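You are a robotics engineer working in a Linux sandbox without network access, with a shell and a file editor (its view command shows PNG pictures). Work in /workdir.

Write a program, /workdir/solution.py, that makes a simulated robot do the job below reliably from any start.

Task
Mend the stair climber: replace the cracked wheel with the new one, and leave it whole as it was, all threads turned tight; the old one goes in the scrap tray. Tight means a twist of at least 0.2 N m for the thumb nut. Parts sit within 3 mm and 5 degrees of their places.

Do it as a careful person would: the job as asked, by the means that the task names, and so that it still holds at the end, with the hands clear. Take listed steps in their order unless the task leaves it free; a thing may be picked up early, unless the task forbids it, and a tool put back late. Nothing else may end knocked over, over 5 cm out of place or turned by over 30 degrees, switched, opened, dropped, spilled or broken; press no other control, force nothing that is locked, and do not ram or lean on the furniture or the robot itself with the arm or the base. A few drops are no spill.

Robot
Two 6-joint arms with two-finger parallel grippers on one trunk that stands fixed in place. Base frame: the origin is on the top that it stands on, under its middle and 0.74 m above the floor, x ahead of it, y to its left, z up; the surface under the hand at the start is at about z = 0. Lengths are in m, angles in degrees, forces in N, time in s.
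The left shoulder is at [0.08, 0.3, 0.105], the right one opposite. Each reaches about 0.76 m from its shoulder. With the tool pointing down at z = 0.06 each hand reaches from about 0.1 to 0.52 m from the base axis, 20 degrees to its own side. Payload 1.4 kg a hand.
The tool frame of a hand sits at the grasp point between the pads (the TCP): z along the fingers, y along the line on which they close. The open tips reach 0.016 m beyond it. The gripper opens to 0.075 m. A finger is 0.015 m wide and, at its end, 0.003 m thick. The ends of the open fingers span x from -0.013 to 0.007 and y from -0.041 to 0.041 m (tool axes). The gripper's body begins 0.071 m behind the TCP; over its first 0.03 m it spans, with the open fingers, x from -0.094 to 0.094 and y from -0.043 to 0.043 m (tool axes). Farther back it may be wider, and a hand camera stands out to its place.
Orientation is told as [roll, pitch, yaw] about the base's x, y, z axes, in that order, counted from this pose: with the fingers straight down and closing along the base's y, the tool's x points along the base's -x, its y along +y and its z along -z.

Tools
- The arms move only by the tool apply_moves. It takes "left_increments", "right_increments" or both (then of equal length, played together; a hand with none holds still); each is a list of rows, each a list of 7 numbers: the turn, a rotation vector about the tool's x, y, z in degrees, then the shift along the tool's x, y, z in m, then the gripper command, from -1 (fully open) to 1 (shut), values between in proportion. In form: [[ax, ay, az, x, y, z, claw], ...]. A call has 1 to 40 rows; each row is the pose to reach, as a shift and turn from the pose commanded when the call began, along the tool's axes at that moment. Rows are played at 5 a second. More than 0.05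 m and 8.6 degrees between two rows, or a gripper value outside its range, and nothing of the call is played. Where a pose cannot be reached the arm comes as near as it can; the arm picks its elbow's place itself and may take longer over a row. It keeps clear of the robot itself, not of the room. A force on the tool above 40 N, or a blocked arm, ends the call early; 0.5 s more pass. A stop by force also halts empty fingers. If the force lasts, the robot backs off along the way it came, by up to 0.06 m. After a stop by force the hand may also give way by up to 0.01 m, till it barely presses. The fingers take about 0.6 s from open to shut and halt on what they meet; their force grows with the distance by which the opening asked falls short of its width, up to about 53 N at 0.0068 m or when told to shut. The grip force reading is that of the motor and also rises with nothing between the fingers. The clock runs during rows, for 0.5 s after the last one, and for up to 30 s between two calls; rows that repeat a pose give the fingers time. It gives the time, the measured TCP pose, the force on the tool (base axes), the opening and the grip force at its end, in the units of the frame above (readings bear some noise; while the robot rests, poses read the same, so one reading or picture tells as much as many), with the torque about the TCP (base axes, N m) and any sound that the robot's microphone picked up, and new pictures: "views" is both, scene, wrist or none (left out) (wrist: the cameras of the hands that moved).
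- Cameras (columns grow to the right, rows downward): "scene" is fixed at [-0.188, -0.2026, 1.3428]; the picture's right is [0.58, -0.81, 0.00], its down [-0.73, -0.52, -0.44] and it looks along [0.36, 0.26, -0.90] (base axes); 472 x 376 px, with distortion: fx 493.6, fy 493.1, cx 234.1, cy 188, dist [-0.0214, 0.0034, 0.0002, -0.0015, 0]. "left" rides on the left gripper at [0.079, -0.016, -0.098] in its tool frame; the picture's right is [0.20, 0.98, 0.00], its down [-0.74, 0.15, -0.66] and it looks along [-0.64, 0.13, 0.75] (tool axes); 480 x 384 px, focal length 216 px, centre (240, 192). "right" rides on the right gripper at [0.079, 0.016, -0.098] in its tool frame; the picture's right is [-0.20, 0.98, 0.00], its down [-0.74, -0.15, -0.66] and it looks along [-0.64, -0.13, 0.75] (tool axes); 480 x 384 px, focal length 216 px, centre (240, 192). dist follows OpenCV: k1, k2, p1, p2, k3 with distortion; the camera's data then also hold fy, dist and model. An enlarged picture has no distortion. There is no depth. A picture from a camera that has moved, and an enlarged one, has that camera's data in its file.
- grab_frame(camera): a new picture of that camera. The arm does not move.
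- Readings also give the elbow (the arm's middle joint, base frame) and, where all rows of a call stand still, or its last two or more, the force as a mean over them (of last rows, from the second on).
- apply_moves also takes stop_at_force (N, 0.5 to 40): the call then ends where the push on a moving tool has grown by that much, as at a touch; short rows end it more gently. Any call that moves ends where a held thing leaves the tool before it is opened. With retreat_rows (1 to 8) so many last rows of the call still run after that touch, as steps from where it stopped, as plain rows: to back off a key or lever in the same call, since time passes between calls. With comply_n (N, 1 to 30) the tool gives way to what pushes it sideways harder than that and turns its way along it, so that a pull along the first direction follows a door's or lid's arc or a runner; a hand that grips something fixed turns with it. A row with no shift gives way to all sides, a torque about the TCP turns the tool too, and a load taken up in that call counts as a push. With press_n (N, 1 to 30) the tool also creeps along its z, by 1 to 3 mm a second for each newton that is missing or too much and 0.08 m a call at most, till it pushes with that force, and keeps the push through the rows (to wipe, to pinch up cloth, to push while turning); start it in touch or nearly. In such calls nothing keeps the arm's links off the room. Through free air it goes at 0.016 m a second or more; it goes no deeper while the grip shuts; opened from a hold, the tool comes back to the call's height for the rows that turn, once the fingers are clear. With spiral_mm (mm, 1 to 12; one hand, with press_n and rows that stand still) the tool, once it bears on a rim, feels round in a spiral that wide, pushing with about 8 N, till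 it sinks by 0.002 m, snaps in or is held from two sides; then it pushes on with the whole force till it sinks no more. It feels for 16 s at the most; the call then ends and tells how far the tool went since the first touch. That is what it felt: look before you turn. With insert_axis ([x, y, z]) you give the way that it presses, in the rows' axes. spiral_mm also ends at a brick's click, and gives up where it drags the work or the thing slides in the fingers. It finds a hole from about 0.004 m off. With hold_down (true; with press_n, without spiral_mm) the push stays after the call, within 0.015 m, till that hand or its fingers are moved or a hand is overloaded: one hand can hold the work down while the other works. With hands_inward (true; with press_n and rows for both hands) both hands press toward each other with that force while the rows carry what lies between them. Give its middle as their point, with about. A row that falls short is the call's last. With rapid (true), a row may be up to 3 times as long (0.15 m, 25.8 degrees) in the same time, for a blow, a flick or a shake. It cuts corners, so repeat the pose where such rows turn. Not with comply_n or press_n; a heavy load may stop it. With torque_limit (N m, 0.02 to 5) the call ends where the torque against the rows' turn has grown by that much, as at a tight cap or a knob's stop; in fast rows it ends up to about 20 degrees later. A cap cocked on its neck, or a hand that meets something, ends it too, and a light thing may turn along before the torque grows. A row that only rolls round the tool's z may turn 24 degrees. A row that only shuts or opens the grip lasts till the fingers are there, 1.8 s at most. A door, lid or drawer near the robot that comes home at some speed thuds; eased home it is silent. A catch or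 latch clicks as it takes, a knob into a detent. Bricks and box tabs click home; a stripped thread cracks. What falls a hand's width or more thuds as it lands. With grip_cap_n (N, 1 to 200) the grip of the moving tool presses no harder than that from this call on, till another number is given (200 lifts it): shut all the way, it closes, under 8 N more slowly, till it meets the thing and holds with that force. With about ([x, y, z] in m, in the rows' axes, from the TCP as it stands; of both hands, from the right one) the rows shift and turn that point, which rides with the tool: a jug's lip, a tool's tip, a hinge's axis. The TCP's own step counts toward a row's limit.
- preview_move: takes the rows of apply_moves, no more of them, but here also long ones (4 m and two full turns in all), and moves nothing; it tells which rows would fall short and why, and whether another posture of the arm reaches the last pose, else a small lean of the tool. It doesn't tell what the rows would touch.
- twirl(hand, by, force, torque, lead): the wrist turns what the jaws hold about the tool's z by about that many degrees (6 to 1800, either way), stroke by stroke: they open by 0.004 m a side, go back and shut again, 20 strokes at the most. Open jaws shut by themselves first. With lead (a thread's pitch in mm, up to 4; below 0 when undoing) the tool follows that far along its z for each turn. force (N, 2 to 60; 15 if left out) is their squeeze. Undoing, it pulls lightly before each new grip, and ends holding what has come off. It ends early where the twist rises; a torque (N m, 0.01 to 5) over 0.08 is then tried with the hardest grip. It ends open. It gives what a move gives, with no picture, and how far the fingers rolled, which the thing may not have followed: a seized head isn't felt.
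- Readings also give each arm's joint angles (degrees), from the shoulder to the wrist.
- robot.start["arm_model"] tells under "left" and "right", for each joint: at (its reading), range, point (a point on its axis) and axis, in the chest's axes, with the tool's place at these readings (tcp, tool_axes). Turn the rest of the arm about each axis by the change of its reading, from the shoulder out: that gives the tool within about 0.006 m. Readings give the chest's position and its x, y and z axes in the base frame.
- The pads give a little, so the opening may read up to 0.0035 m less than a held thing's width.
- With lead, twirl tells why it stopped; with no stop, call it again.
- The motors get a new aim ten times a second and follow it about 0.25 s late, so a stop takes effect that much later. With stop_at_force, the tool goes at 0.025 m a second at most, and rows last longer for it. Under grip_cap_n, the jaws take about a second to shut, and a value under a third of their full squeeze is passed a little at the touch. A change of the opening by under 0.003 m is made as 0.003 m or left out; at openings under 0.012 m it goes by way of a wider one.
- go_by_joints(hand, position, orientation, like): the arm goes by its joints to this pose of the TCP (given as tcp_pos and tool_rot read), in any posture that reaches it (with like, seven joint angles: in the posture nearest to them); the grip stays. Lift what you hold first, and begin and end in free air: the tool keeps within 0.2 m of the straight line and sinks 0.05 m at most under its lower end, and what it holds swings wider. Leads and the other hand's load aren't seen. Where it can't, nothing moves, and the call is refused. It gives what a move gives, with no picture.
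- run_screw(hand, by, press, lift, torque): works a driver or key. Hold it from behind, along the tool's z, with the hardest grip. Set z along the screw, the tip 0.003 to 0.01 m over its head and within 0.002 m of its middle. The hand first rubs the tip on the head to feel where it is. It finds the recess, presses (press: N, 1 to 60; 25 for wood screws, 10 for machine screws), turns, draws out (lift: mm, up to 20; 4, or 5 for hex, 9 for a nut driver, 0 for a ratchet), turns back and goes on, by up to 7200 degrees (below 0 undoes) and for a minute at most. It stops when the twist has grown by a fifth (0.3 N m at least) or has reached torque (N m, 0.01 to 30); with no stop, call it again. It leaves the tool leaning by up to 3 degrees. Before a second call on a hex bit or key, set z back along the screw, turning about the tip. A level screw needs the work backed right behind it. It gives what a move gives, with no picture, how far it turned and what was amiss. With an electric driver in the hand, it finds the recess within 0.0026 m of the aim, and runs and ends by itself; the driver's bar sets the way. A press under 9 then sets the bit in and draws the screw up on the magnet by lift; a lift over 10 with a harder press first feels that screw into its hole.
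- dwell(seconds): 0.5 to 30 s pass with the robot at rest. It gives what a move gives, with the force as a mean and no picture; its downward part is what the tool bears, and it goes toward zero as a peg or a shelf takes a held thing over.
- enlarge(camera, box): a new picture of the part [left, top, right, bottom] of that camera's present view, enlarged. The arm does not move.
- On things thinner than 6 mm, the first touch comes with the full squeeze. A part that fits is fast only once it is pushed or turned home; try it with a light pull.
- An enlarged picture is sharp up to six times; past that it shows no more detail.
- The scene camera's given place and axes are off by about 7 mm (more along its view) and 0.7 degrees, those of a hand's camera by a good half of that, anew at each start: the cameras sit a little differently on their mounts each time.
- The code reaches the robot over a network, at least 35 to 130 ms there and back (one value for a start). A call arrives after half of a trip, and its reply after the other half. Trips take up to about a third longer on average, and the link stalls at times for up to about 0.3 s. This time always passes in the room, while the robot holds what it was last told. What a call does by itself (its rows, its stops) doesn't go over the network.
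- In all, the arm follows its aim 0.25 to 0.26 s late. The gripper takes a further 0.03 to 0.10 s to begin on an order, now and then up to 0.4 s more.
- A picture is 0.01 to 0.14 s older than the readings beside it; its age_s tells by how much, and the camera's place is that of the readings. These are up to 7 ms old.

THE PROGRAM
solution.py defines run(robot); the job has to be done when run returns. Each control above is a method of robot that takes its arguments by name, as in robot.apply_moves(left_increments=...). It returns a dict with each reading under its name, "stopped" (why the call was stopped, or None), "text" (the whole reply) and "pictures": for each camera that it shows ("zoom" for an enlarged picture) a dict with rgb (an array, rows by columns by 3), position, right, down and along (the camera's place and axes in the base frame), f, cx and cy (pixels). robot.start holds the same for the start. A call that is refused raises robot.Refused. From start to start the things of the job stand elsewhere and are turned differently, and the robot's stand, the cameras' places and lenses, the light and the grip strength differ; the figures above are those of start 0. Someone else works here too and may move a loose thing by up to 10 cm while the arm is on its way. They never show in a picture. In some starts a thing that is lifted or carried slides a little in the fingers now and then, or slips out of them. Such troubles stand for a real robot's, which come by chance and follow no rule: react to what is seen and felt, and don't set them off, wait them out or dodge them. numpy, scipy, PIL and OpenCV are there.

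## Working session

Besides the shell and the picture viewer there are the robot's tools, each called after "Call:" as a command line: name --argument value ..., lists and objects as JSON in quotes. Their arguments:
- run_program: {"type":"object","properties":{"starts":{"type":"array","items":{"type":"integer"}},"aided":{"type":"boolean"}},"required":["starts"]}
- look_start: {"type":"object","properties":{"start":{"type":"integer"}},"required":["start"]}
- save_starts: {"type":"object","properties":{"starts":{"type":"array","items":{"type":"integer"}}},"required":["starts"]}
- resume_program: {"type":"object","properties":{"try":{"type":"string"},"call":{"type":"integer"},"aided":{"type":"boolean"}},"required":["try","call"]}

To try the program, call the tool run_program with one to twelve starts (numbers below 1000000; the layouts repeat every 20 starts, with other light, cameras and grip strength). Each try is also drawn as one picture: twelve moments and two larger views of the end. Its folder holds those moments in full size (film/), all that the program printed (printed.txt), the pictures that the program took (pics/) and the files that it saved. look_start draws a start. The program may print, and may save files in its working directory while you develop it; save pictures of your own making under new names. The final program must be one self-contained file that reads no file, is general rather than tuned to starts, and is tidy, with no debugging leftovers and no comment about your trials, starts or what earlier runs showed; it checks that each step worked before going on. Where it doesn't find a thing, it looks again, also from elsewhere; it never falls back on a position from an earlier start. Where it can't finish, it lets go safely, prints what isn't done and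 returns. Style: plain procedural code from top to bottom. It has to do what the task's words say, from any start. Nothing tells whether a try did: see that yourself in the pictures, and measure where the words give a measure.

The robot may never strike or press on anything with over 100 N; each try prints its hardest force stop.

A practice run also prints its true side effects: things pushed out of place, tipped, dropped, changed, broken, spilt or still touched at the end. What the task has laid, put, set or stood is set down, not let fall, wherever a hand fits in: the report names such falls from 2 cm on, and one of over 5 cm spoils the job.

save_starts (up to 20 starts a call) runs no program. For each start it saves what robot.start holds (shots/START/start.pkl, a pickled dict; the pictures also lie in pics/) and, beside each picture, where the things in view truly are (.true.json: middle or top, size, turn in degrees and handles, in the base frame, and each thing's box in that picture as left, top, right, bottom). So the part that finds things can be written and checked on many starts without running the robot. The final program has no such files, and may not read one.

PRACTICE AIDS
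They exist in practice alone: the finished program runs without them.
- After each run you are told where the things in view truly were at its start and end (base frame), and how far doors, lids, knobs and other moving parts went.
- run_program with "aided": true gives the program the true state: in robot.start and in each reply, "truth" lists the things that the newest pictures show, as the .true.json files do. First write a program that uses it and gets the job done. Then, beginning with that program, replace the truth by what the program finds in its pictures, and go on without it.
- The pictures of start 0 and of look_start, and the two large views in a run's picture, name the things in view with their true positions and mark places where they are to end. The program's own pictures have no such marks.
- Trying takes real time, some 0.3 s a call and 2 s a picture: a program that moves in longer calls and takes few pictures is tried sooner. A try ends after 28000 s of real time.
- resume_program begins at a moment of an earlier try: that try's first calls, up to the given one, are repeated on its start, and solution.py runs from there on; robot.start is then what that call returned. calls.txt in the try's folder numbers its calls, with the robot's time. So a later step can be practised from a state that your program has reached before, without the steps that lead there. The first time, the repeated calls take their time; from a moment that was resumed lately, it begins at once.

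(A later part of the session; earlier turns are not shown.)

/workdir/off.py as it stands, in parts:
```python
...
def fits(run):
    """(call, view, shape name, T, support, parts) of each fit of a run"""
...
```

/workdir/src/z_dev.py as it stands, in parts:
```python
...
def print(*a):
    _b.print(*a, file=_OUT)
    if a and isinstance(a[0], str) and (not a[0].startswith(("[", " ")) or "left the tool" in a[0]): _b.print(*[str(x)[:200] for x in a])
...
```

Call:
run_program --starts '[161,164,167,168,171,172,175,113,183,179]' --aided true

```text
start 161: the program ran to its end; ended at 612 s after 327 calls; force stops 0; side effects: none; picture: runs/036_start161/film.png
truly, at the start (base frame, m): wheel middle [0.197, -0.24, 0.02], turned -98.0 degrees; wheel middle [0.339, -0.09, 0.045], turned -90.0 degrees; wheel middle [0.258, -0.043, 0.045], turned -90.0 degrees; star plate middle [0.298, -0.09, 0.08], turned -90.0 degrees; thumb nut middle [0.339, -0.09, 0.078], turned -90.0 degrees; thumb nut middle [0.258, -0.043, 0.078], turned -90.0 degrees; thumb nut middle [0.258, -0.137, 0.078], turned -90.0 degrees; cracked wheel middle [0.258, -0.137, 0.045], turned -90.0 degrees; stock carton middle [0.425, 0.475, 0.025], turned -91.0 degrees; scrap tray middle [0.28, -0.425, 0.018], turned -90.0 degrees; stock carton middle [0.235, 0.475, 0.025], turned -89.0 degrees; stock carton middle [0.615, 0.475, 0.025], turned -89.0 degrees; leaflet middle [0.57, -0.043, 0.133], turned -96.0 degrees; stock carton middle [0.425, -0.655, 0.025], turned -89.0 degrees; stock carton middle [0.235, -0.655, 0.025], turned -91.0 degrees; stock carton middle [0.615, -0.655, 0.025], turned -91.0 degrees
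truly, at the end (base frame, m): wheel middle [0.197, -0.24, 0.02], turned -98.0 degrees; wheel middle [0.339, -0.09, 0.045], turned -90.0 degrees; wheel middle [0.258, -0.043, 0.045], turned -90.0 degrees; star plate middle [0.298, -0.09, 0.08], turned -90.0 degrees; thumb nut middle [0.143, -0.102, 0.008], turned -36.0 degrees; thumb nut middle [0.32, 0.056, 0.008], turned -133.0 degrees; thumb nut middle [0.258, -0.137, 0.078], turned -90.0 degrees; cracked wheel middle [0.258, -0.137, 0.045], turned -90.0 degrees; stock carton middle [0.425, 0.475, 0.025], turned -91.0 degrees; scrap tray middle [0.28, -0.425, 0.018], turned -90.0 degrees; stock carton middle [0.235, 0.475, 0.025], turned -89.0 degrees; stock carton middle [0.615, 0.475, 0.025], turned -89.0 degrees; leaflet middle [0.57, -0.043, 0.133], turned -96.0 degrees; stock carton middle [0.425, -0.655, 0.025], turned -89.0 degrees; stock carton middle [0.235, -0.655, 0.025], turned -91.0 degrees; stock carton middle [0.615, -0.655, 0.025], turned -91.0 degrees
Stopped: the nut can't be held straight
Not done: the cracked wheel isn't in the tray; the new wheel isn't on; not all nuts are tight

start 164: the program ran to its end; ended at 1214 s after 709 calls; force stops 0; side effects: none; picture: runs/036_start164/film.png
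truly, at the start (base frame, m): wheel middle [0.275, -0.266, 0.02], turned 58.0 degrees; wheel middle [0.389, -0.09, 0.045], turned -90.0 degrees; wheel middle [0.308, -0.043, 0.045], turned -90.0 degrees; star plate middle [0.348, -0.09, 0.08], turned -90.0 degrees; thumb nut middle [0.389, -0.09, 0.078], turned -90.0 degrees; thumb nut middle [0.308, -0.043, 0.078], turned -90.0 degrees; thumb nut middle [0.308, -0.137, 0.078], turned -90.0 degrees; cracked wheel middle [0.308, -0.137, 0.045], turned -90.0 degrees; scrap tray top [0.33, -0.425, 0.004], turned -90.0 degrees; scrap tray middle [0.33, -0.425, 0.018], turned -90.0 degrees; stock carton middle [0.475, 0.475, 0.025], turned -91.0 degrees; stock carton middle [0.285, 0.475, 0.025], turned -89.0 degrees; leaflet middle [0.59, -0.049, 0.133], turned -76.0 degrees; stock carton middle [0.665, 0.475, 0.025], turned -89.0 degrees; stock carton middle [0.475, -0.655, 0.025], turned -89.0 degrees; stock carton middle [0.285, -0.655, 0.025], turned -91.0 degrees
truly, at the end (base frame, m): wheel middle [0.308, -0.137, 0.045], turned 49.0 degrees; wheel middle [0.389, -0.09, 0.045], turned -90.0 degrees; wheel middle [0.308, -0.043, 0.045], turned -90.0 degrees; star plate middle [0.348, -0.09, 0.079], turned -90.0 degrees; thumb nut middle [0.389, -0.09, 0.078], turned -6.0 degrees; thumb nut middle [0.308, -0.043, 0.078], turned 18.0 degrees; thumb nut middle [0.308, -0.137, 0.078], turned 32.0 degrees; cracked wheel middle [0.33, -0.433, 0.024], turned -123.0 degrees; scrap tray top [0.331, -0.428, 0.004], turned -90.0 degrees; scrap tray middle [0.331, -0.428, 0.018], turned -90.0 degrees; stock carton middle [0.475, 0.475, 0.025], turned -91.0 degrees; stock carton middle [0.285, 0.475, 0.025], turned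 -89.0 degrees; leaflet middle [0.59, -0.049, 0.133], turned -76.0 degrees; stock carton middle [0.665, 0.475, 0.025], turned -89.0 degrees; stock carton middle [0.475, -0.655, 0.025], turned -89.0 degrees; stock carton middle [0.285, -0.655, 0.025], turned -91.0 degrees
   [182 apply_moves] right joints allow a turn about the tool's z of: [120.0, -120.0] | stopped in row 15 (right hand): the held thing left the tool; the commanded pose is now the measured one
The stair climber is mended.

start 167: the program ran to its end; ended at 265 s after 140 calls; force stops 0; side effects: none; picture: runs/036_start167/film.png
truly, at the start (base frame, m): wheel middle [0.346, -0.249, 0.02], turned -6.0 degrees; wheel middle [0.339, -0.09, 0.045], turned -90.0 degrees; wheel middle [0.258, -0.043, 0.045], turned -90.0 degrees; star plate middle [0.298, -0.09, 0.08], turned -90.0 degrees; thumb nut middle [0.339, -0.09, 0.078], turned -90.0 degrees; thumb nut middle [0.258, -0.043, 0.078], turned -90.0 degrees; thumb nut middle [0.258, -0.137, 0.078], turned -90.0 degrees; cracked wheel middle [0.258, -0.137, 0.045], turned -90.0 degrees; scrap tray top [0.28, -0.425, 0.004], turned -90.0 degrees; stock carton middle [0.425, 0.475, 0.025], turned -91.0 degrees; scrap tray middle [0.28, -0.425, 0.018], turned -90.0 degrees; stock carton middle [0.235, 0.475, 0.025], turned -89.0 degrees; stock carton middle [0.615, 0.475, 0.025], turned -89.0 degrees; leaflet middle [0.581, 0.001, 0.133], turned -94.0 degrees; stock carton middle [0.425, -0.655, 0.025], turned -89.0 degrees; stock carton middle [0.235, -0.655, 0.025], turned -91.0 degrees
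truly, at the end (base frame, m): wheel middle [0.346, -0.249, 0.02], turned -6.0 degrees; wheel middle [0.339, -0.09, 0.045], turned -90.0 degrees; wheel middle [0.258, -0.043, 0.045], turned -90.0 degrees; star plate middle [0.298, -0.09, 0.08], turned -90.0 degrees; thumb nut middle [0.15, -0.087, 0.008], turned -161.0 degrees; thumb nut middle [0.263, -0.196, 0.008], turned -98.0 degrees; thumb nut middle [0.258, -0.137, 0.078], turned -90.0 degrees; cracked wheel middle [0.258, -0.137, 0.045], turned -90.0 degrees; scrap tray top [0.28, -0.425, 0.004], turned -90.0 degrees; stock carton middle [0.425, 0.475, 0.025], turned -91.0 degrees; scrap tray middle [0.28, -0.425, 0.018], turned -90.0 degrees; stock carton middle [0.235, 0.475, 0.025], turned -89.0 degrees; stock carton middle [0.615, 0.475, 0.025], turned -89.0 degrees; leaflet middle [0.581, 0.001, 0.133], turned -94.0 degrees; stock carton middle [0.425, -0.655, 0.025], turned -89.0 degrees; stock carton middle [0.235, -0.655, 0.025], turned -91.0 degrees
Stopped: the nut can't be found within reach
Not done: the cracked wheel isn't in the tray; the new wheel isn't on; not all nuts are tight

start 168: the program ran to its end; ended at 1095 s after 606 calls; force stops 0; side effects: none; picture: runs/036_start168/film.png
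truly, at the start (base frame, m): wheel middle [0.406, -0.274, 0.02], turned 144.0 degrees; wheel middle [0.389, -0.09, 0.045], turned -90.0 degrees; wheel middle [0.308, -0.043, 0.045], turned -90.0 degrees; star plate middle [0.348, -0.09, 0.08], turned -90.0 degrees; thumb nut middle [0.389, -0.09, 0.078], turned -90.0 degrees; thumb nut middle [0.308, -0.043, 0.078], turned -90.0 degrees; thumb nut middle [0.308, -0.137, 0.078], turned -90.0 degrees; cracked wheel middle [0.308, -0.137, 0.045], turned -90.0 degrees; scrap tray top [0.33, -0.425, 0.004], turned -90.0 degrees; scrap tray middle [0.33, -0.425, 0.018], turned -90.0 degrees; stock carton middle [0.475, 0.475, 0.025], turned -91.0 degrees; stock carton middle [0.285, 0.475, 0.025], turned -89.0 degrees; leaflet middle [0.621, -0.126, 0.133], turned -93.0 degrees; stock carton middle [0.665, 0.475, 0.025], turned -89.0 degrees; stock carton middle [0.475, -0.655, 0.025], turned -89.0 degrees; stock carton middle [0.285, -0.655, 0.025], turned -91.0 degrees
truly, at the end (base frame, m): wheel middle [0.308, -0.137, 0.045], turned 176.0 degrees; wheel middle [0.389, -0.09, 0.045], turned -90.0 degrees; wheel middle [0.308, -0.043, 0.045], turned -90.0 degrees; star plate middle [0.348, -0.09, 0.079], turned -90.0 degrees; thumb nut middle [0.389, -0.09, 0.078], turned 131.0 degrees; thumb nut middle [0.308, -0.043, 0.078], turned 18.0 degrees; thumb nut middle [0.308, -0.137, 0.078], turned 30.0 degrees; cracked wheel middle [0.329, -0.426, 0.024], turned -148.0 degrees; scrap tray top [0.33, -0.425, 0.004], turned -90.0 degrees; scrap tray middle [0.33, -0.425, 0.018], turned -90.0 degrees; stock carton middle [0.475, 0.475, 0.025], turned -91.0 degrees; stock carton middle [0.285, 0.475, 0.025], turned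 -89.0 degrees; leaflet middle [0.621, -0.126, 0.133], turned -93.0 degrees; stock carton middle [0.665, 0.475, 0.025], turned -89.0 degrees; stock carton middle [0.475, -0.655, 0.025], turned -89.0 degrees; stock carton middle [0.285, -0.655, 0.025], turned -91.0 degrees
The stair climber is mended.

start 171: the program ran to its end; ended at 1171 s after 630 calls; force stops 0; side effects: none; picture: runs/036_start171/film.png
truly, at the start (base frame, m): wheel middle [0.399, -0.298, 0.02], turned 66.0 degrees; wheel middle [0.389, -0.14, 0.045], turned -90.0 degrees; wheel middle [0.308, -0.093, 0.045], turned -90.0 degrees; star plate middle [0.348, -0.14, 0.08], turned -90.0 degrees; thumb nut middle [0.389, -0.14, 0.078], turned -90.0 degrees; thumb nut middle [0.308, -0.093, 0.078], turned -90.0 degrees; thumb nut middle [0.308, -0.187, 0.078], turned -90.0 degrees; cracked wheel middle [0.308, -0.187, 0.045], turned -90.0 degrees; scrap tray top [0.33, -0.475, 0.004], turned -90.0 degrees; stock carton middle [0.475, 0.425, 0.025], turned -91.0 degrees; stock carton middle [0.285, 0.425, 0.025], turned -89.0 degrees; scrap tray middle [0.33, -0.475, 0.018], turned -90.0 degrees; stock carton middle [0.665, 0.425, 0.025], turned -89.0 degrees; leaflet middle [0.633, -0.059, 0.133], turned -86.0 degrees; stock carton middle [0.475, -0.705, 0.025], turned -89.0 degrees; stock carton middle [0.285, -0.705, 0.025], turned -91.0 degrees
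truly, at the end (base frame, m): wheel middle [0.308, -0.187, 0.045], turned 110.0 degrees; wheel middle [0.389, -0.14, 0.045], turned -90.0 degrees; wheel middle [0.308, -0.093, 0.045], turned -90.0 degrees; star plate middle [0.348, -0.141, 0.079], turned -90.0 degrees; thumb nut middle [0.389, -0.14, 0.078], turned 53.0 degrees; thumb nut middle [0.308, -0.093, 0.078], turned 29.0 degrees; thumb nut middle [0.308, -0.187, 0.078], turned 32.0 degrees; cracked wheel middle [0.329, -0.475, 0.024], turned -147.0 degrees; scrap tray top [0.33, -0.475, 0.004], turned -90.0 degrees; stock carton middle [0.475, 0.425, 0.025], turned -91.0 degrees; stock carton middle [0.285, 0.425, 0.025], turned -89.0 degrees; scrap tray middle [0.33, -0.475, 0.018], turned -90.0 degrees; stock carton middle [0.665, 0.425, 0.025], turned -89.0 degrees; leaflet middle [0.633, -0.059, 0.133], turned -86.0 degrees; stock carton middle [0.475, -0.705, 0.025], turned -89.0 degrees; stock carton middle [0.285, -0.705, 0.025], turned -91.0 degrees
The stair climber is mended.

start 172: the program ran to its end; ended at 1088 s after 586 calls; force stops 0; side effects: none; picture: runs/036_start172/film.png
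truly, at the start (base frame, m): wheel middle [0.247, -0.32, 0.02], turned -72.0 degrees; wheel middle [0.389, -0.14, 0.045], turned -90.0 degrees; wheel middle [0.308, -0.093, 0.045], turned -90.0 degrees; star plate middle [0.348, -0.14, 0.08], turned -90.0 degrees; thumb nut middle [0.389, -0.14, 0.078], turned -90.0 degrees; thumb nut middle [0.308, -0.093, 0.078], turned -90.0 degrees; thumb nut middle [0.308, -0.187, 0.078], turned -90.0 degrees; cracked wheel middle [0.308, -0.187, 0.045], turned -90.0 degrees; scrap tray top [0.33, -0.475, 0.004], turned -90.0 degrees; stock carton middle [0.475, 0.425, 0.025], turned -91.0 degrees; stock carton middle [0.285, 0.425, 0.025], turned -89.0 degrees; scrap tray middle [0.33, -0.475, 0.018], turned -90.0 degrees; leaflet middle [0.58, -0.118, 0.133], turned -96.0 degrees; stock carton middle [0.665, 0.425, 0.025], turned -89.0 degrees; stock carton middle [0.475, -0.705, 0.025], turned -89.0 degrees; stock carton middle [0.285, -0.705, 0.025], turned -91.0 degrees
truly, at the end (base frame, m): wheel middle [0.308, -0.187, 0.045], turned 5.0 degrees; wheel middle [0.389, -0.14, 0.045], turned -90.0 degrees; wheel middle [0.308, -0.093, 0.045], turned -90.0 degrees; star plate middle [0.348, -0.141, 0.079], turned -90.0 degrees; thumb nut middle [0.389, -0.14, 0.078], turned 12.0 degrees; thumb nut middle [0.308, -0.093, 0.078], turned 28.0 degrees; thumb nut middle [0.308, -0.187, 0.078], turned 28.0 degrees; cracked wheel middle [0.33, -0.474, 0.024], turned -146.0 degrees; scrap tray top [0.33, -0.475, 0.004], turned -90.0 degrees; stock carton middle [0.475, 0.425, 0.025], turned -91.0 degrees; stock carton middle [0.285, 0.425, 0.025], turned -89.0 degrees; scrap tray middle [0.33, -0.475, 0.018], turned -90.0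 degrees; leaflet middle [0.58, -0.118, 0.133], turned -96.0 degrees; stock carton middle [0.665, 0.425, 0.025], turned -89.0 degrees; stock carton middle [0.475, -0.705, 0.025], turned -89.0 degrees; stock carton middle [0.285, -0.705, 0.025], turned -91.0 degrees
The stair climber is mended.

start 175: the program ran to its end; ended at 612 s after 356 calls; force stops 0; side effects: none; picture: runs/036_start175/film.png
truly, at the start (base frame, m): wheel middle [0.127, -0.159, 0.02], turned -58.0 degrees; wheel middle [0.389, -0.09, 0.045], turned -90.0 degrees; wheel middle [0.308, -0.043, 0.045], turned -90.0 degrees; star plate middle [0.348, -0.09, 0.08], turned -90.0 degrees; thumb nut middle [0.389, -0.09, 0.078], turned -90.0 degrees; thumb nut middle [0.308, -0.043, 0.078], turned -90.0 degrees; thumb nut middle [0.308, -0.137, 0.078], turned -90.0 degrees; cracked wheel middle [0.308, -0.137, 0.045], turned -90.0 degrees; scrap tray top [0.33, -0.425, 0.004], turned -90.0 degrees; scrap tray middle [0.33, -0.425, 0.018], turned -90.0 degrees; stock carton middle [0.475, 0.475, 0.025], turned -91.0 degrees; stock carton middle [0.285, 0.475, 0.025], turned -89.0 degrees; leaflet middle [0.629, -0.105, 0.133], turned -87.0 degrees; stock carton middle [0.665, 0.475, 0.025], turned -89.0 degrees; stock carton middle [0.475, -0.655, 0.025], turned -89.0 degrees; stock carton middle [0.285, -0.655, 0.025], turned -91.0 degrees
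truly, at the end (base frame, m): wheel middle [0.127, -0.159, 0.02], turned -58.0 degrees; wheel middle [0.389, -0.09, 0.045], turned -90.0 degrees; wheel middle [0.308, -0.043, 0.045], turned -90.0 degrees; star plate middle [0.348, -0.09, 0.08], turned -90.0 degrees; thumb nut middle [0.201, -0.117, 0.008], turned -124.0 degrees; thumb nut middle [0.37, -0.267, 0.008], turned -131.0 degrees; thumb nut middle [0.308, -0.137, 0.078], turned -90.0 degrees; cracked wheel middle [0.308, -0.137, 0.045], turned -90.0 degrees; scrap tray top [0.33, -0.425, 0.004], turned -90.0 degrees; scrap tray middle [0.33, -0.425, 0.018], turned -90.0 degrees; stock carton middle [0.475, 0.475, 0.025], turned -91.0 degrees; stock carton middle [0.285, 0.475, 0.025], turned -89.0 degrees; leaflet middle [0.629, -0.105, 0.133], turned -87.0 degrees; stock carton middle [0.665, 0.475, 0.025], turned -89.0 degrees; stock carton middle [0.475, -0.655, 0.025], turned -89.0 degrees; stock carton middle [0.285, -0.655, 0.025], turned -91.0 degrees
Stopped: the nut can't be held straight
Not done: the cracked wheel isn't in the tray; the new wheel isn't on; not all nuts are tight

start 113: the program ran to its end; ended at 981 s after 577 calls; force stops 0; side effects: none; picture: runs/036_start113/film.png
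truly, at the start (base frame, m): wheel middle [0.396, -0.007, 0.02], turned -1.0 degrees; wheel middle [0.268, 0.07, 0.045], turned -45.0 degrees; wheel middle [0.178, 0.046, 0.045], turned -45.0 degrees; star plate middle [0.239, 0.041, 0.08], turned -45.0 degrees; thumb nut middle [0.268, 0.07, 0.078], turned -45.0 degrees; thumb nut middle [0.178, 0.046, 0.078], turned -45.0 degrees; thumb nut middle [0.244, -0.02, 0.078], turned -45.0 degrees; cracked wheel middle [0.244, -0.02, 0.045], turned -45.0 degrees; scrap tray top [0.463, -0.209, 0.004], turned -45.0 degrees; scrap tray middle [0.463, -0.209, 0.018], turned -45.0 degrees; stock carton middle [0.594, -0.403, 0.025], turned -46.0 degrees; stock carton middle [0.064, 0.665, 0.025], turned -44.0 degrees; stock carton middle [0.728, -0.269, 0.025], turned -44.0 degrees; leaflet middle [0.481, 0.177, 0.133], turned -50.0 degrees
truly, at the end (base frame, m): wheel middle [0.458, -0.211, 0.024], turned 4.0 degrees; wheel middle [0.268, 0.07, 0.045], turned -45.0 degrees; wheel middle [0.178, 0.046, 0.045], turned -45.0 degrees; star plate middle [0.13, -0.081, 0.014], turned -68.0 degrees; thumb nut middle [0.113, 0.128, 0.008], turned -128.0 degrees; thumb nut middle [0.23, -0.1, 0.008], turned -41.0 degrees; thumb nut middle [0.328, -0.075, 0.008], turned -18.0 degrees; cracked wheel middle [0.244, -0.02, 0.045], turned -43.0 degrees; scrap tray top [0.463, -0.209, 0.004], turned -45.0 degrees; scrap tray middle [0.463, -0.209, 0.018], turned -45.0 degrees; stock carton middle [0.594, -0.403, 0.025], turned -46.0 degrees; stock carton middle [0.064, 0.665, 0.025], turned -44.0 degrees; stock carton middle [0.728, -0.269, 0.025], turned -44.0 degrees; leaflet middle [0.481, 0.177, 0.133], turned -50.0 degrees
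Stopped: the new wheel can't be found within reach
Not done: the new wheel isn't on; the plate isn't back on; not all nuts are tight

start 183: the program ran to its end; ended at 1166 s after 632 calls; force stops 0; side effects: none; picture: runs/036_start183/film.png
truly, at the start (base frame, m): wheel middle [0.137, 0.095, 0.02], turned 0.0 degrees; wheel middle [0.389, 0.21, 0.045], turned -90.0 degrees; wheel middle [0.308, 0.257, 0.045], turned -90.0 degrees; star plate middle [0.348, 0.21, 0.08], turned -90.0 degrees; thumb nut middle [0.389, 0.21, 0.078], turned -90.0 degrees; thumb nut middle [0.308, 0.257, 0.078], turned -90.0 degrees; thumb nut middle [0.308, 0.163, 0.078], turned -90.0 degrees; cracked wheel middle [0.308, 0.163, 0.045], turned -90.0 degrees; scrap tray top [0.33, -0.125, 0.004], turned -90.0 degrees; stock carton middle [0.475, -0.355, 0.025], turned -89.0 degrees; stock carton middle [0.285, -0.355, 0.025], turned -91.0 degrees; leaflet middle [0.57, 0.32, 0.133], turned -89.0 degrees; scrap tray middle [0.33, -0.125, 0.018], turned -90.0 degrees; stock carton middle [0.665, -0.355, 0.025], turned -91.0 degrees
truly, at the end (base frame, m): wheel middle [0.308, 0.163, 0.045], turned 39.0 degrees; wheel middle [0.389, 0.21, 0.045], turned -90.0 degrees; wheel middle [0.308, 0.257, 0.045], turned -90.0 degrees; star plate middle [0.348, 0.21, 0.079], turned -90.0 degrees; thumb nut middle [0.389, 0.21, 0.078], turned -94.0 degrees; thumb nut middle [0.308, 0.257, 0.078], turned 26.0 degrees; thumb nut middle [0.308, 0.163, 0.078], turned 22.0 degrees; cracked wheel middle [0.329, -0.123, 0.024], turned 151.0 degrees; scrap tray top [0.329, -0.123, 0.004], turned -90.0 degrees; stock carton middle [0.475, -0.355, 0.025], turned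 -89.0 degrees; stock carton middle [0.285, -0.355, 0.025], turned -91.0 degrees; leaflet middle [0.57, 0.32, 0.133], turned -89.0 degrees; scrap tray middle [0.329, -0.123, 0.018], turned -90.0 degrees; stock carton middle [0.665, -0.355, 0.025], turned -91.0 degrees
The stair climber is mended.

start 179: the program ran to its end; ended at 961 s after 535 calls; force stops 0; side effects: none; picture: runs/036_start179/film.png
truly, at the start (base frame, m): wheel middle [0.252, -0.27, 0.02], turned 122.0 degrees; wheel middle [0.339, -0.09, 0.045], turned -90.0 degrees; wheel middle [0.258, -0.043, 0.045], turned -90.0 degrees; star plate middle [0.298, -0.09, 0.08], turned -90.0 degrees; thumb nut middle [0.339, -0.09, 0.078], turned -90.0 degrees; thumb nut middle [0.258, -0.043, 0.078], turned -90.0 degrees; thumb nut middle [0.258, -0.137, 0.078], turned -90.0 degrees; cracked wheel middle [0.258, -0.137, 0.045], turned -90.0 degrees; scrap tray top [0.28, -0.425, 0.004], turned -90.0 degrees; leaflet middle [0.52, -0.202, 0.133], turned -88.0 degrees; stock carton middle [0.425, 0.475, 0.025], turned -91.0 degrees; scrap tray middle [0.28, -0.425, 0.018], turned -90.0 degrees; stock carton middle [0.235, 0.475, 0.025], turned -89.0 degrees; stock carton middle [0.615, 0.475, 0.025], turned -89.0 degrees; stock carton middle [0.425, -0.655, 0.025], turned -89.0 degrees; stock carton middle [0.235, -0.655, 0.025], turned -91.0 degrees
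truly, at the end (base frame, m): wheel middle [0.258, -0.137, 0.045], turned 153.0 degrees; wheel middle [0.339, -0.09, 0.045], turned -90.0 degrees; wheel middle [0.258, -0.043, 0.045], turned -90.0 degrees; star plate middle [0.299, -0.09, 0.079], turned -90.0 degrees; thumb nut middle [0.339, -0.09, 0.078], turned 107.0 degrees; thumb nut middle [0.258, -0.043, 0.078], turned 60.0 degrees; thumb nut middle [0.258, -0.137, 0.078], turned -4.0 degrees; cracked wheel middle [0.299, -0.404, 0.024], turned -154.0 degrees; scrap tray top [0.28, -0.425, 0.004], turned -90.0 degrees; leaflet middle [0.52, -0.202, 0.133], turned -88.0 degrees; stock carton middle [0.425, 0.475, 0.025], turned -91.0 degrees; scrap tray middle [0.28, -0.425, 0.018], turned -90.0 degrees; stock carton middle [0.235, 0.475, 0.025], turned -89.0 degrees; stock carton middle [0.615, 0.475, 0.025], turned -89.0 degrees; stock carton middle [0.425, -0.655, 0.025], turned -89.0 degrees; stock carton middle [0.235, -0.655, 0.025], turned -91.0 degrees
The stair climber is mended.
```

```bash
cd /workdir && grep -n "INJECTED\|make_out\|>> \(search\|change\|scrap\|take\|park\)" runs/036_start113/log.txt | cut -c1-190 | sed -n 1,40p
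```

```text
15:[7 t28] >> search new wheel
18:[10 t37]   make_out new wheel [412.18  -4.27  17.6 ] lean 0 
77:[49 t153] >> park 
142:[96 t283] >> park 
207:[143 t413] >> park 
220:[153 t434] >> take plate
237:[163 t450] >> park 
249:[173 t470] >> change_arms 
257:[181 t487] >> take cracked wheel
273:[190 t501] >> scrap 
274:[193 t505] INJECTED DROP cracked wheel [0.2927, -0.0471, 0.1449] 0.0
275:[193 t505] >> take cracked wheel
277:[193 t505] >> search cracked wheel
290:[206 t535]   make_out cracked wheel None 
310:[222 t579]   make_out cracked wheel None 
330:[238 t625]   make_out cracked wheel None 
349:[253 t669]   make_out cracked wheel None 
362:[263 t701]   make_out cracked wheel None 
383:[280 t749]   make_out cracked wheel None 
403:[296 t793]   make_out cracked wheel None 
422:[312 t847]   make_out cracked wheel None 
429:[316 t861]   make_out cracked wheel [402.83 -23.59  15.46] lean 1 
476:[360 t922] >> scrap 
491:[371 t941] >> change_arms 
497:[375 t950] >> take new wheel
501:[377 t956] >> search new wheel
511:[387 t982]   make_out new wheel None 
532:[404 t1026]   make_out new wheel None 
543:[409 t1039]   make_out new wheel [ 470.57 -215.42   24.17] lean 0 
558:[419 t1064]   make_out new wheel None 
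579:[436 t1107]   make_out new wheel None 
599:[452 t1151]   make_out new wheel None 
618:[465 t1180]   make_out new wheel None 
629:[470 t1193]   make_out new wheel [ 476.41 -209.57   24.6 ] lean 0 
645:[478 t1211]   make_out new wheel None 
650:[483 t1216]   make_out new wheel None 
666:[499 t1249]   make_out new wheel None 
687:[516 t1293]   make_out new wheel None 
708:[533 t1337]   make_out new wheel None 
729:[550 t1379]   make_out new wheel None 
```

```bash
cd /workdir && for s in 161 175; do echo == $s; grep "INJECTED\|make_out\|see_grasp\|let_go" runs/036_start$s/log.txt | sed 's/| tcp.*TRUE/TRUE/; s/| tcp.*//' | cut -c1-170 | awk '/INJECTED/{f=1} f' | head -24; done; echo == 167;  grep "INJECTED\|make_out\|see \|straddle" runs/036_start167/log.txt | sed 's/| tcp.*TRUE/TRUE/; s/| tcp.*//' | cut -c1-170 | awk '/INJECTED/{f=1} f' | head -14
```

```text
== 161
[98 t299] INJECTED DROP nut [0.3218, -0.2665, 0.0981] 0.0
[101 t304]   make_out nut [ 292.34 -224.47    7.99] lean 179 
[118 t330]   see_grasp  True g [ 2.95 -0.01  4.53] tilt [-20.42   0.62] TRUE [('thumb nut', (0.294, -0.225, 0.021), 174.0, 180)]
[121 t342]   see_grasp  True g [3.03 0.   4.46] tilt [-20.34   0.53] TRUE [('thumb nut', (0.328, -0.271, 0.058), -7.0, 123)]
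[125 t347]   let_go   TRUE [('thumb nut', (0.325, -0.251, 0.008), -20.0, 180)]
[129 t354]   make_out nut [ 325.43 -251.      7.04] lean 179 
[146 t381]   see_grasp  True g [-5.33  0.14  5.57] tilt [22.21  0.08] TRUE [('thumb nut', (0.322, -0.251, 0.02), -20.0, 180)]
[149 t388]   see_grasp  True g [-5.28  0.16  5.53] tilt [22.13  0.15] 
[153 t397]   let_go   TRUE [('thumb nut', (0.329, -0.229, 0.008), -112.0, 180)]
[157 t405]   make_out nut [ 330.45 -226.52    7.64] lean 179 
[167 t425]   see_grasp  True g [-4.48  0.3   5.22] tilt [22.78 -0.85] TRUE [('thumb nut', (0.328, -0.229, 0.021), -113.0, 180)]
[170 t436]   see_grasp  True g [-4.5   0.3   5.26] tilt [22.67 -0.77] 
[174 t444]   let_go   TRUE [('thumb nut', (0.324, -0.229, 0.008), 96.0, 180)]
[178 t453]   make_out nut [ 324.68 -227.25    7.91] lean 179 
[189 t473]   see_grasp  True g [-3.63  0.38  5.04] tilt [22.18 -1.8 ] TRUE [('thumb nut', (0.321, -0.23, 0.021), 95.0, 180)]
[192 t482]   see_grasp  True g [-3.59  0.37  4.99] tilt [22.02 -1.86] TRUE [('thumb nut', (0.336, -0.24, 0.055), -63.0, 125)]
[196 t492]   let_go   TRUE [('thumb nut', (0.335, -0.219, 0.008), -60.0, 180)]
[200 t500]   make_out nut [ 336.39 -216.96    8.66] lean 179 
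[209 t514]   see_grasp  True g [ 2.36 -0.02  4.78] tilt [-20.85   0.67] TRUE [('thumb nut', (0.335, -0.219, 0.021), -60.0, 179)]
[216 t527]   see_grasp  True g [ 2.31 -0.03  4.87] tilt [-20.78   0.43] TRUE [('thumb nut', (0.314, 0.064, 0.056), -12.0, 124)]
[220 t533]   let_go   TRUE [('thumb nut', (0.324, 0.053, 0.008), -17.0, 180)]
[224 t541]   make_out nut [323.82  58.64   9.91] lean 179 
[240 t561]   see_grasp  True g [-1.88  0.15  4.3 ] tilt [ 6.95 -0.66] TRUE [('thumb nut', (0.322, 0.05, 0.018), -17.0, 179)]
[244 t572]   see_grasp  True g [-1.91  0.16  4.34] tilt [ 6.98 -0.7 ] TRUE [('thumb nut', (0.311, 0.06, 0.047), 46.0, 139)]
== 175
[57 t173] INJECTED DROP nut [0.207, -0.1236, 0.019] 0.0246
[60 t178]   let_go   TRUE [('thumb nut', (0.201, -0.117, 0.008), -124.0, 0)]
[98 t289]   see_grasp  True g [-0.22  0.03 20.45] tilt [ 0.54 -0.73] TRUE [('thumb nut', (0.307, -0.046, 0.098), 44.0, 1)]
[101 t296] INJECTED DROP nut [0.292, -0.1487, 0.1291] 0.0
[105 t303]   make_out nut [199.46 -80.18   9.07] lean 179 
[121 t324]   see_grasp  True g [-1.45  0.13  5.04] tilt [22.02  0.36] TRUE [('thumb nut', (0.188, -0.076, 0.02), -62.0, 180)]
[124 t332]   see_grasp  True g [-1.38  0.12  5.01] tilt [21.96  0.23] 
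[128 t338]   let_go   TRUE [('thumb nut', (0.331, -0.268, 0.008), -142.0, 180)]
[132 t344]   make_out nut [ 344.36 -269.27    7.89] lean 179 
[160 t387]   see_grasp  True g [-5.86  0.33  7.24] tilt [36.5  -0.61] TRUE [('thumb nut', (0.335, -0.268, 0.022), -142.0, 179)]
[163 t394]   see_grasp  True g [-6.12  0.3   7.61] tilt [36.36 -0.72] 
[167 t401]   let_go   TRUE [('thumb nut', (0.366, -0.271, 0.008), -148.0, 180)]
[171 t409]   make_out nut [ 378.92 -273.47    7.44] lean 179 
[181 t424]   see_grasp  True g [-4.66  0.3   6.43] tilt [36.42 -0.74] TRUE [('thumb nut', (0.369, -0.271, 0.023), -148.0, 179)]
[184 t431]   see_grasp  True g [-4.8   0.26  6.63] tilt [36.31 -0.72] 
[188 t440]   let_go   TRUE [('thumb nut', (0.367, -0.272, 0.008), -139.0, 180)]
[192 t446]   make_out nut [ 380.62 -273.98    7.55] lean 179 
[208 t470]   see_grasp  True g [-3.92  0.39  5.98] tilt [36.6  -1.01] TRUE [('thumb nut', (0.371, -0.272, 0.023), -139.0, 179)]
[211 t476]   see_grasp  True g [-4.17  0.35  6.34] tilt [36.38 -1.07] 
[215 t485]   let_go   TRUE [('thumb nut', (0.367, -0.268, 0.008), -152.0, 180)]
[219 t491]   make_out nut [ 380.63 -269.97    7.4 ] lean 179 
[236 t514]   see_grasp  True g [-5.75  0.39  6.5 ] tilt [36.36 -0.74] TRUE [('thumb nut', (0.372, -0.268, 0.022), -153.0, 179)]
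[239 t519]   see_grasp  True g [-6.06  0.35  6.96] tilt [36.07 -0.69] 
[243 t525]   let_go   TRUE [('thumb nut', (0.364, -0.276, 0.008), -147.0, 180)]
== 167
[58 t181] INJECTED DROP nut [0.1396, -0.0734, 0.0358] 0.0
[61 t185]   make_out nut [134.91 -90.52  10.28] lean 1 
[64 t189]   see nut True 
[66 t192]   see nut True 
[68 t194]   see nut True 
[68 t194]   straddle nut True 
[80 t210]   see nut True 
[83 t216]   see nut True 
[85 t219]   see nut True 
[87 t222]   see nut True 
[87 t222]   straddle nut True 
[121 t336] INJECTED DROP nut [0.262, -0.2134, 0.1279] 0.0
[124 t341]   make_out nut [ 252.98 -195.48    9.89] lean 0 
[125 t342]   see new wheel True 
```

```bash
cd /workdir && awk '/^\[16[0-7] /' runs/036_start175/log.txt | grep -v " fit " | cut -c1-230; awk '/^\[1(1[89]|2[0-5]) /' runs/036_start161/log.txt | grep -v " fit " | cut -c1-230; awk '/^\[(12[4-9]|13[0-9]) /' runs/036_start167/log.txt | grep -v " fit \|fallen" | cut -c1-200
```

```text
[160 t387]   see_grasp  True g [-5.86  0.33  7.24] tilt [36.5  -0.61] | tcp [ 341.7  -269.02   33.35] yaw 6.2 lean 37.3 w 24.6 F [0.8, -0.5, -3.3] Mz 0.0 TRUE [('thumb nut', (0.335, -0.268, 0.022), -142.0, 179)]
[160 t387] >> park 
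[161 t393]   travel   | tcp [ 395.38 -268.7    71.6 ] yaw 4.9 lean 11.2 w 24.6 F [-4.2, -0.6, -2.3] Mz -0.01 TRUE [('thumb nut', (0.382, -0.269, 0.058), -133.0, 133)]
[162 t394]   spot_is_bare  True | tcp [ 395.38 -268.7    71.6 ] yaw 4.9 lean 11.2 w 24.6 F [-4.2, -0.6, -2.3] Mz -0.01 
[162 t394] >> set_down 
[163 t394]   see_grasp  True g [-6.12  0.3   7.61] tilt [36.36 -0.72] | tcp [ 395.38 -268.7    71.6 ] yaw 4.9 lean 11.2 w 24.6 F [-4.2, -0.6, -2.3] Mz -0.01 
[164 t397]   travel   | tcp [ 394.52 -268.64   35.93] yaw 4.9 lean 17.3 w 24.6 F [-3.8, 0.2, -0.9] Mz 0.0 TRUE [('thumb nut', (0.38, -0.269, 0.022), -129.0, 127)]
[165 t399]   lower  14.45 | tcp [ 397.75 -267.28   28.05] yaw 5.2 lean 18.5 w 24.6 F [-3.4, -0.3, 5.9] Mz 0.03 TRUE [('thumb nut', (0.382, -0.269, 0.015), -128.0, 126)]
[167 t401]   let_go   | tcp [ 397.54 -268.54   28.73] yaw 5.0 lean 18.6 w 42.7 F [-3.4, -0.3, -0.5] Mz -0.05 TRUE [('thumb nut', (0.366, -0.271, 0.008), -148.0, 180)]
[118 t330]   see_grasp  True g [ 2.95 -0.01  4.53] tilt [-20.42   0.62] | tcp [ 294.69 -222.89   31.2 ] yaw -71.1 lean 20.6 w 24.6 F [-0.5, -0.3, -1.8] Mz 0.06 TRUE [('thumb nut', (0.294, -0.225, 0.021), 174.0, 180)]
[118 t330] >> park 
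[119 t340]   travel   | tcp [ 329.74 -271.69   67.14] yaw 97.6 lean 35.3 w 24.6 F [-0.4, 1.4, 0.3] Mz 0.01 TRUE [('thumb nut', (0.328, -0.271, 0.059), -7.0, 123)]
[120 t341]   spot_is_bare  True | tcp [ 329.74 -271.69   67.14] yaw 97.6 lean 35.3 w 24.6 F [-0.4, 1.4, 0.3] Mz 0.01 
[120 t341] >> set_down 
[121 t342]   see_grasp  True g [3.03 0.   4.46] tilt [-20.34   0.53] | tcp [ 329.74 -271.69   67.14] yaw 97.6 lean 35.3 w 24.6 F [-0.4, 1.4, 0.3] Mz 0.01 TRUE [('thumb nut', (0.328, -0.271, 0.058), -7.0, 123)]
[122 t344]   travel   | tcp [ 327.46 -271.53   33.25] yaw 98.4 lean 35.8 w 24.6 F [0.9, 0.9, 2.1] Mz -0.03 TRUE [('thumb nut', (0.325, -0.27, 0.025), -6.0, 123)]
[123 t346]   lower  9.39 | tcp [ 327.5  -269.97   22.13] yaw 97.4 lean 36.8 w 24.6 F [1.3, -3.9, 12.6] Mz 0.03 TRUE [('thumb nut', (0.324, -0.27, 0.015), -7.0, 122)]
[125 t347]   let_go   | tcp [ 327.3  -269.68   22.94] yaw 97.2 lean 36.9 w 42.6 F [0.9, -0.9, -0.5] Mz 0.04 TRUE [('thumb nut', (0.325, -0.251, 0.008), -20.0, 180)]
[124 t341]   make_out nut [ 252.98 -195.48    9.89] lean 0 
[125 t342]   see new wheel True | tcp [ 248.11 -217.63  149.37] yaw 22.5 lean 0.6 w 0.0 F [2.9, -0.3, 0.4] Mz -0.02 
[127 t346]   travel   | tcp [ 317.79 -174.15  149.87] yaw 25.5 lean 1.1 w 0.0 F [-4.3, -2.1, -2.5] Mz -0.02 
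[128 t347]   align  True off [-0.19 -1.3   1.73  1.76 -0.1  -0.13] | tcp [ 312.55 -177.48  151.6 ] yaw 25.1 lean 0.8 w 0.0 F [-4.3, -2.1, -2.5] Mz -0.02 
[130 t349]   make_out nut [ 247.01 -193.32   12.7 ] lean 179 
[131 t350]   see new wheel True | tcp [ 312.55 -177.48  151.6 ] yaw 25.1 lean 0.8 w 0.0 F [-4.3, -2.1, -2.5] Mz -0.02 
[133 t354]   travel   | tcp [ 279.75 -121.    150.99] yaw 38.4 lean 0.8 w 0.0 F [-1.0, -2.7, -1.2] Mz 0.0 
[134 t355]   align  True off [-0.12 -0.2   0.62  2.01  0.01 -0.02] | tcp [ 282.72 -118.47  150.05] yaw 38.4 lean 0.9 w 0.0 F [-1.0, -2.7, -1.2] Mz 0.0 
[136 t358]   make_out nut [ 245.81 -192.74   14.18] lean 178 
[137 t359]   see new wheel True | tcp [ 282.72 -118.47  150.05] yaw 38.4 lean 0.9 w 0.0 F [-1.0, -2.7, -1.2] Mz 0.0 
[137 t359] >> stand_down 
[138 t360] >> retire 
```

```bash
cd /workdir && sed -n '272,290p' runs/036_start113/log.txt | cut -c1-150; cat > t.py <<'E'
from off import *
F=[f for f in fits('036_start113') if 195<=f[0]<=199]
ims=[]
for n,get,name,T,s,parts in F[:2]:
    v=get(); im=np.clip(v['rgb'],0,255).astype(np.uint8)[...,::-1].copy(); ims.append(im); print(n,name,s)
cv2.imwrite('o.png',np.hstack(ims))
E
python3 t.py
```

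```text
[190 t501]   see_grasp  True g [ 0.14 -0.1  48.91] tilt [-0.23 -0.17] | tcp [259.29 -22.51 132.45] yaw 54.3 lean 0.8 w 22.6 F [-1.7, -3.5, -3.4] Mz 0.
[190 t501] >> scrap 
[193 t505] INJECTED DROP cracked wheel [0.2927, -0.0471, 0.1449] 0.0
[193 t505] >> take cracked wheel
[193 t505] CHECKPOINT s193 call 193
[193 t505] >> search cracked wheel
[194 t506]   travel   | tcp [307.43 -64.93 146.8 ] yaw 44.1 lean 0.6 w 0.0 F [3.0, 2.3, 1.2] Mz 0.05 TRUE [('cracked wheel', (0.244, -0.02, 0.045), -4
[196 t508]       fallen [207.7   76.62   0.  ] best 0.16 [183.19  61.87  -3.6 ] lean 49 all 49:0.16 75:0.16 27:0.15 45:0.13 0:0.10 48:0.09 level 0.10
[197 t510]       fallen [319.7   81.87   0.  ] best 0.18 [291.13  90.77  -4.75] lean 24 all 24:0.18 20:0.15 80:0.11 56:0.07 49:0.07 26:0.06 level 0.05
[198 t513]       fallen [258.45  92.37   0.  ] best 0.16 [285.91  85.25   3.57] lean 18 all 18:0.16 54:0.11 50:0.11 69:0.10 0:0.09 47:0.08 level 0.09
[199 t516]       fallen [221.7   62.62   0.  ] best 0.11 [223.32  54.69 -17.41] lean 1 all 1:0.11 45:0.09 33:0.07 84:0.07 79:0.07 22:0.06 level 0.11
[200 t519]       fallen [253.2   57.37  35.  ] best 0.11 [255.52  12.8   36.5 ] lean 51 all 51:0.11 48:0.09 52:0.09 84:0.08 81:0.07 28:0.06 level 0.06
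[201 t521]       fallen [221.7   38.12  35.  ] best 0.11 [202.68  -0.17  65.36] lean 81 all 81:0.11 74:0.11 55:0.11 55:0.10 25:0.08 57:0.07 level 0.07
[202 t524]       fallen [305.7   50.37  35.  ] best 0.66 [282.57  61.25  24.29] lean 1 all 1:0.66 8:0.18 83:0.11 44:0.11 76:0.11 28:0.10 level 0.07
[203 t526]       fallen [225.2    8.37  70.  ] best 0.18 [205.28   4.15  63.64] lean 21 all 21:0.18 28:0.15 1:0.14 82:0.14 49:0.13 52:0.13 level 0.14
[204 t529]       fallen [251.45  25.87  70.  ] best 0.18 [256.71  24.74  80.9 ] lean 18 all 18:0.18 85:0.16 23:0.16 31:0.15 83:0.14 47:0.13 level 0.10
[205 t532]       fallen [291.7    4.87  70.  ] best 0.13 [278.64  18.22  65.43] lean 0 all 0:0.13 19:0.13 56:0.13 84:0.12 26:0.12 82:0.11 level 0.13
[206 t535]       fallen [305.45 -65.38   0.  ] best 0.12 [287.33 -87.31  42.86] lean 83 all 83:0.12 51:0.11 51:0.09 75:0.09 89:0.09 20:0.08 level 0.08
[206 t535]   make_out cracked wheel None 
196 fallen wheel 0.15833333333333333
197 fallen wheel 0.1807692307692308
```

View /workdir/o.png

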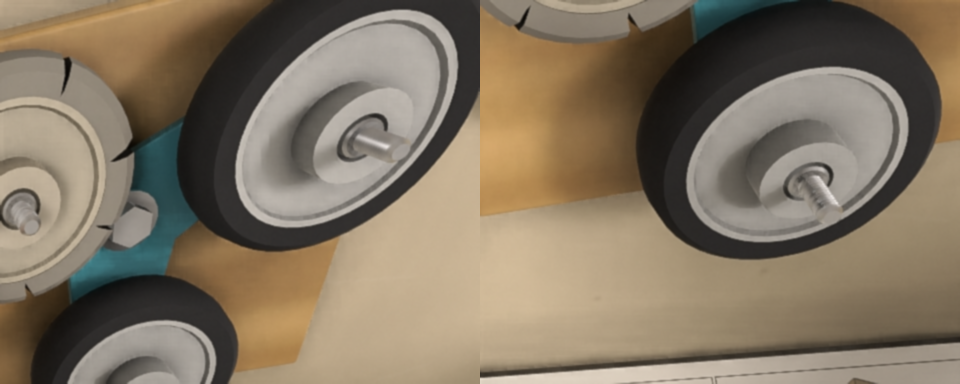

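```bash
cd /workdir && python3 -c "
import cv2,glob,numpy as np
f=sorted(glob.glob('runs/036_start167/pics/*zoom*.png'))
a=cv2.imread(f[1]); b=cv2.imread([x for x in f][-3]); print(f[1],f[-3])
cv2.imwrite('o.png',np.hstack([a,cv2.resize(b,(a.shape[1],a.shape[0]))]))"
```

```text
runs/036_start167/pics/006_zoom.png runs/036_start167/pics/163_zoom.png
```

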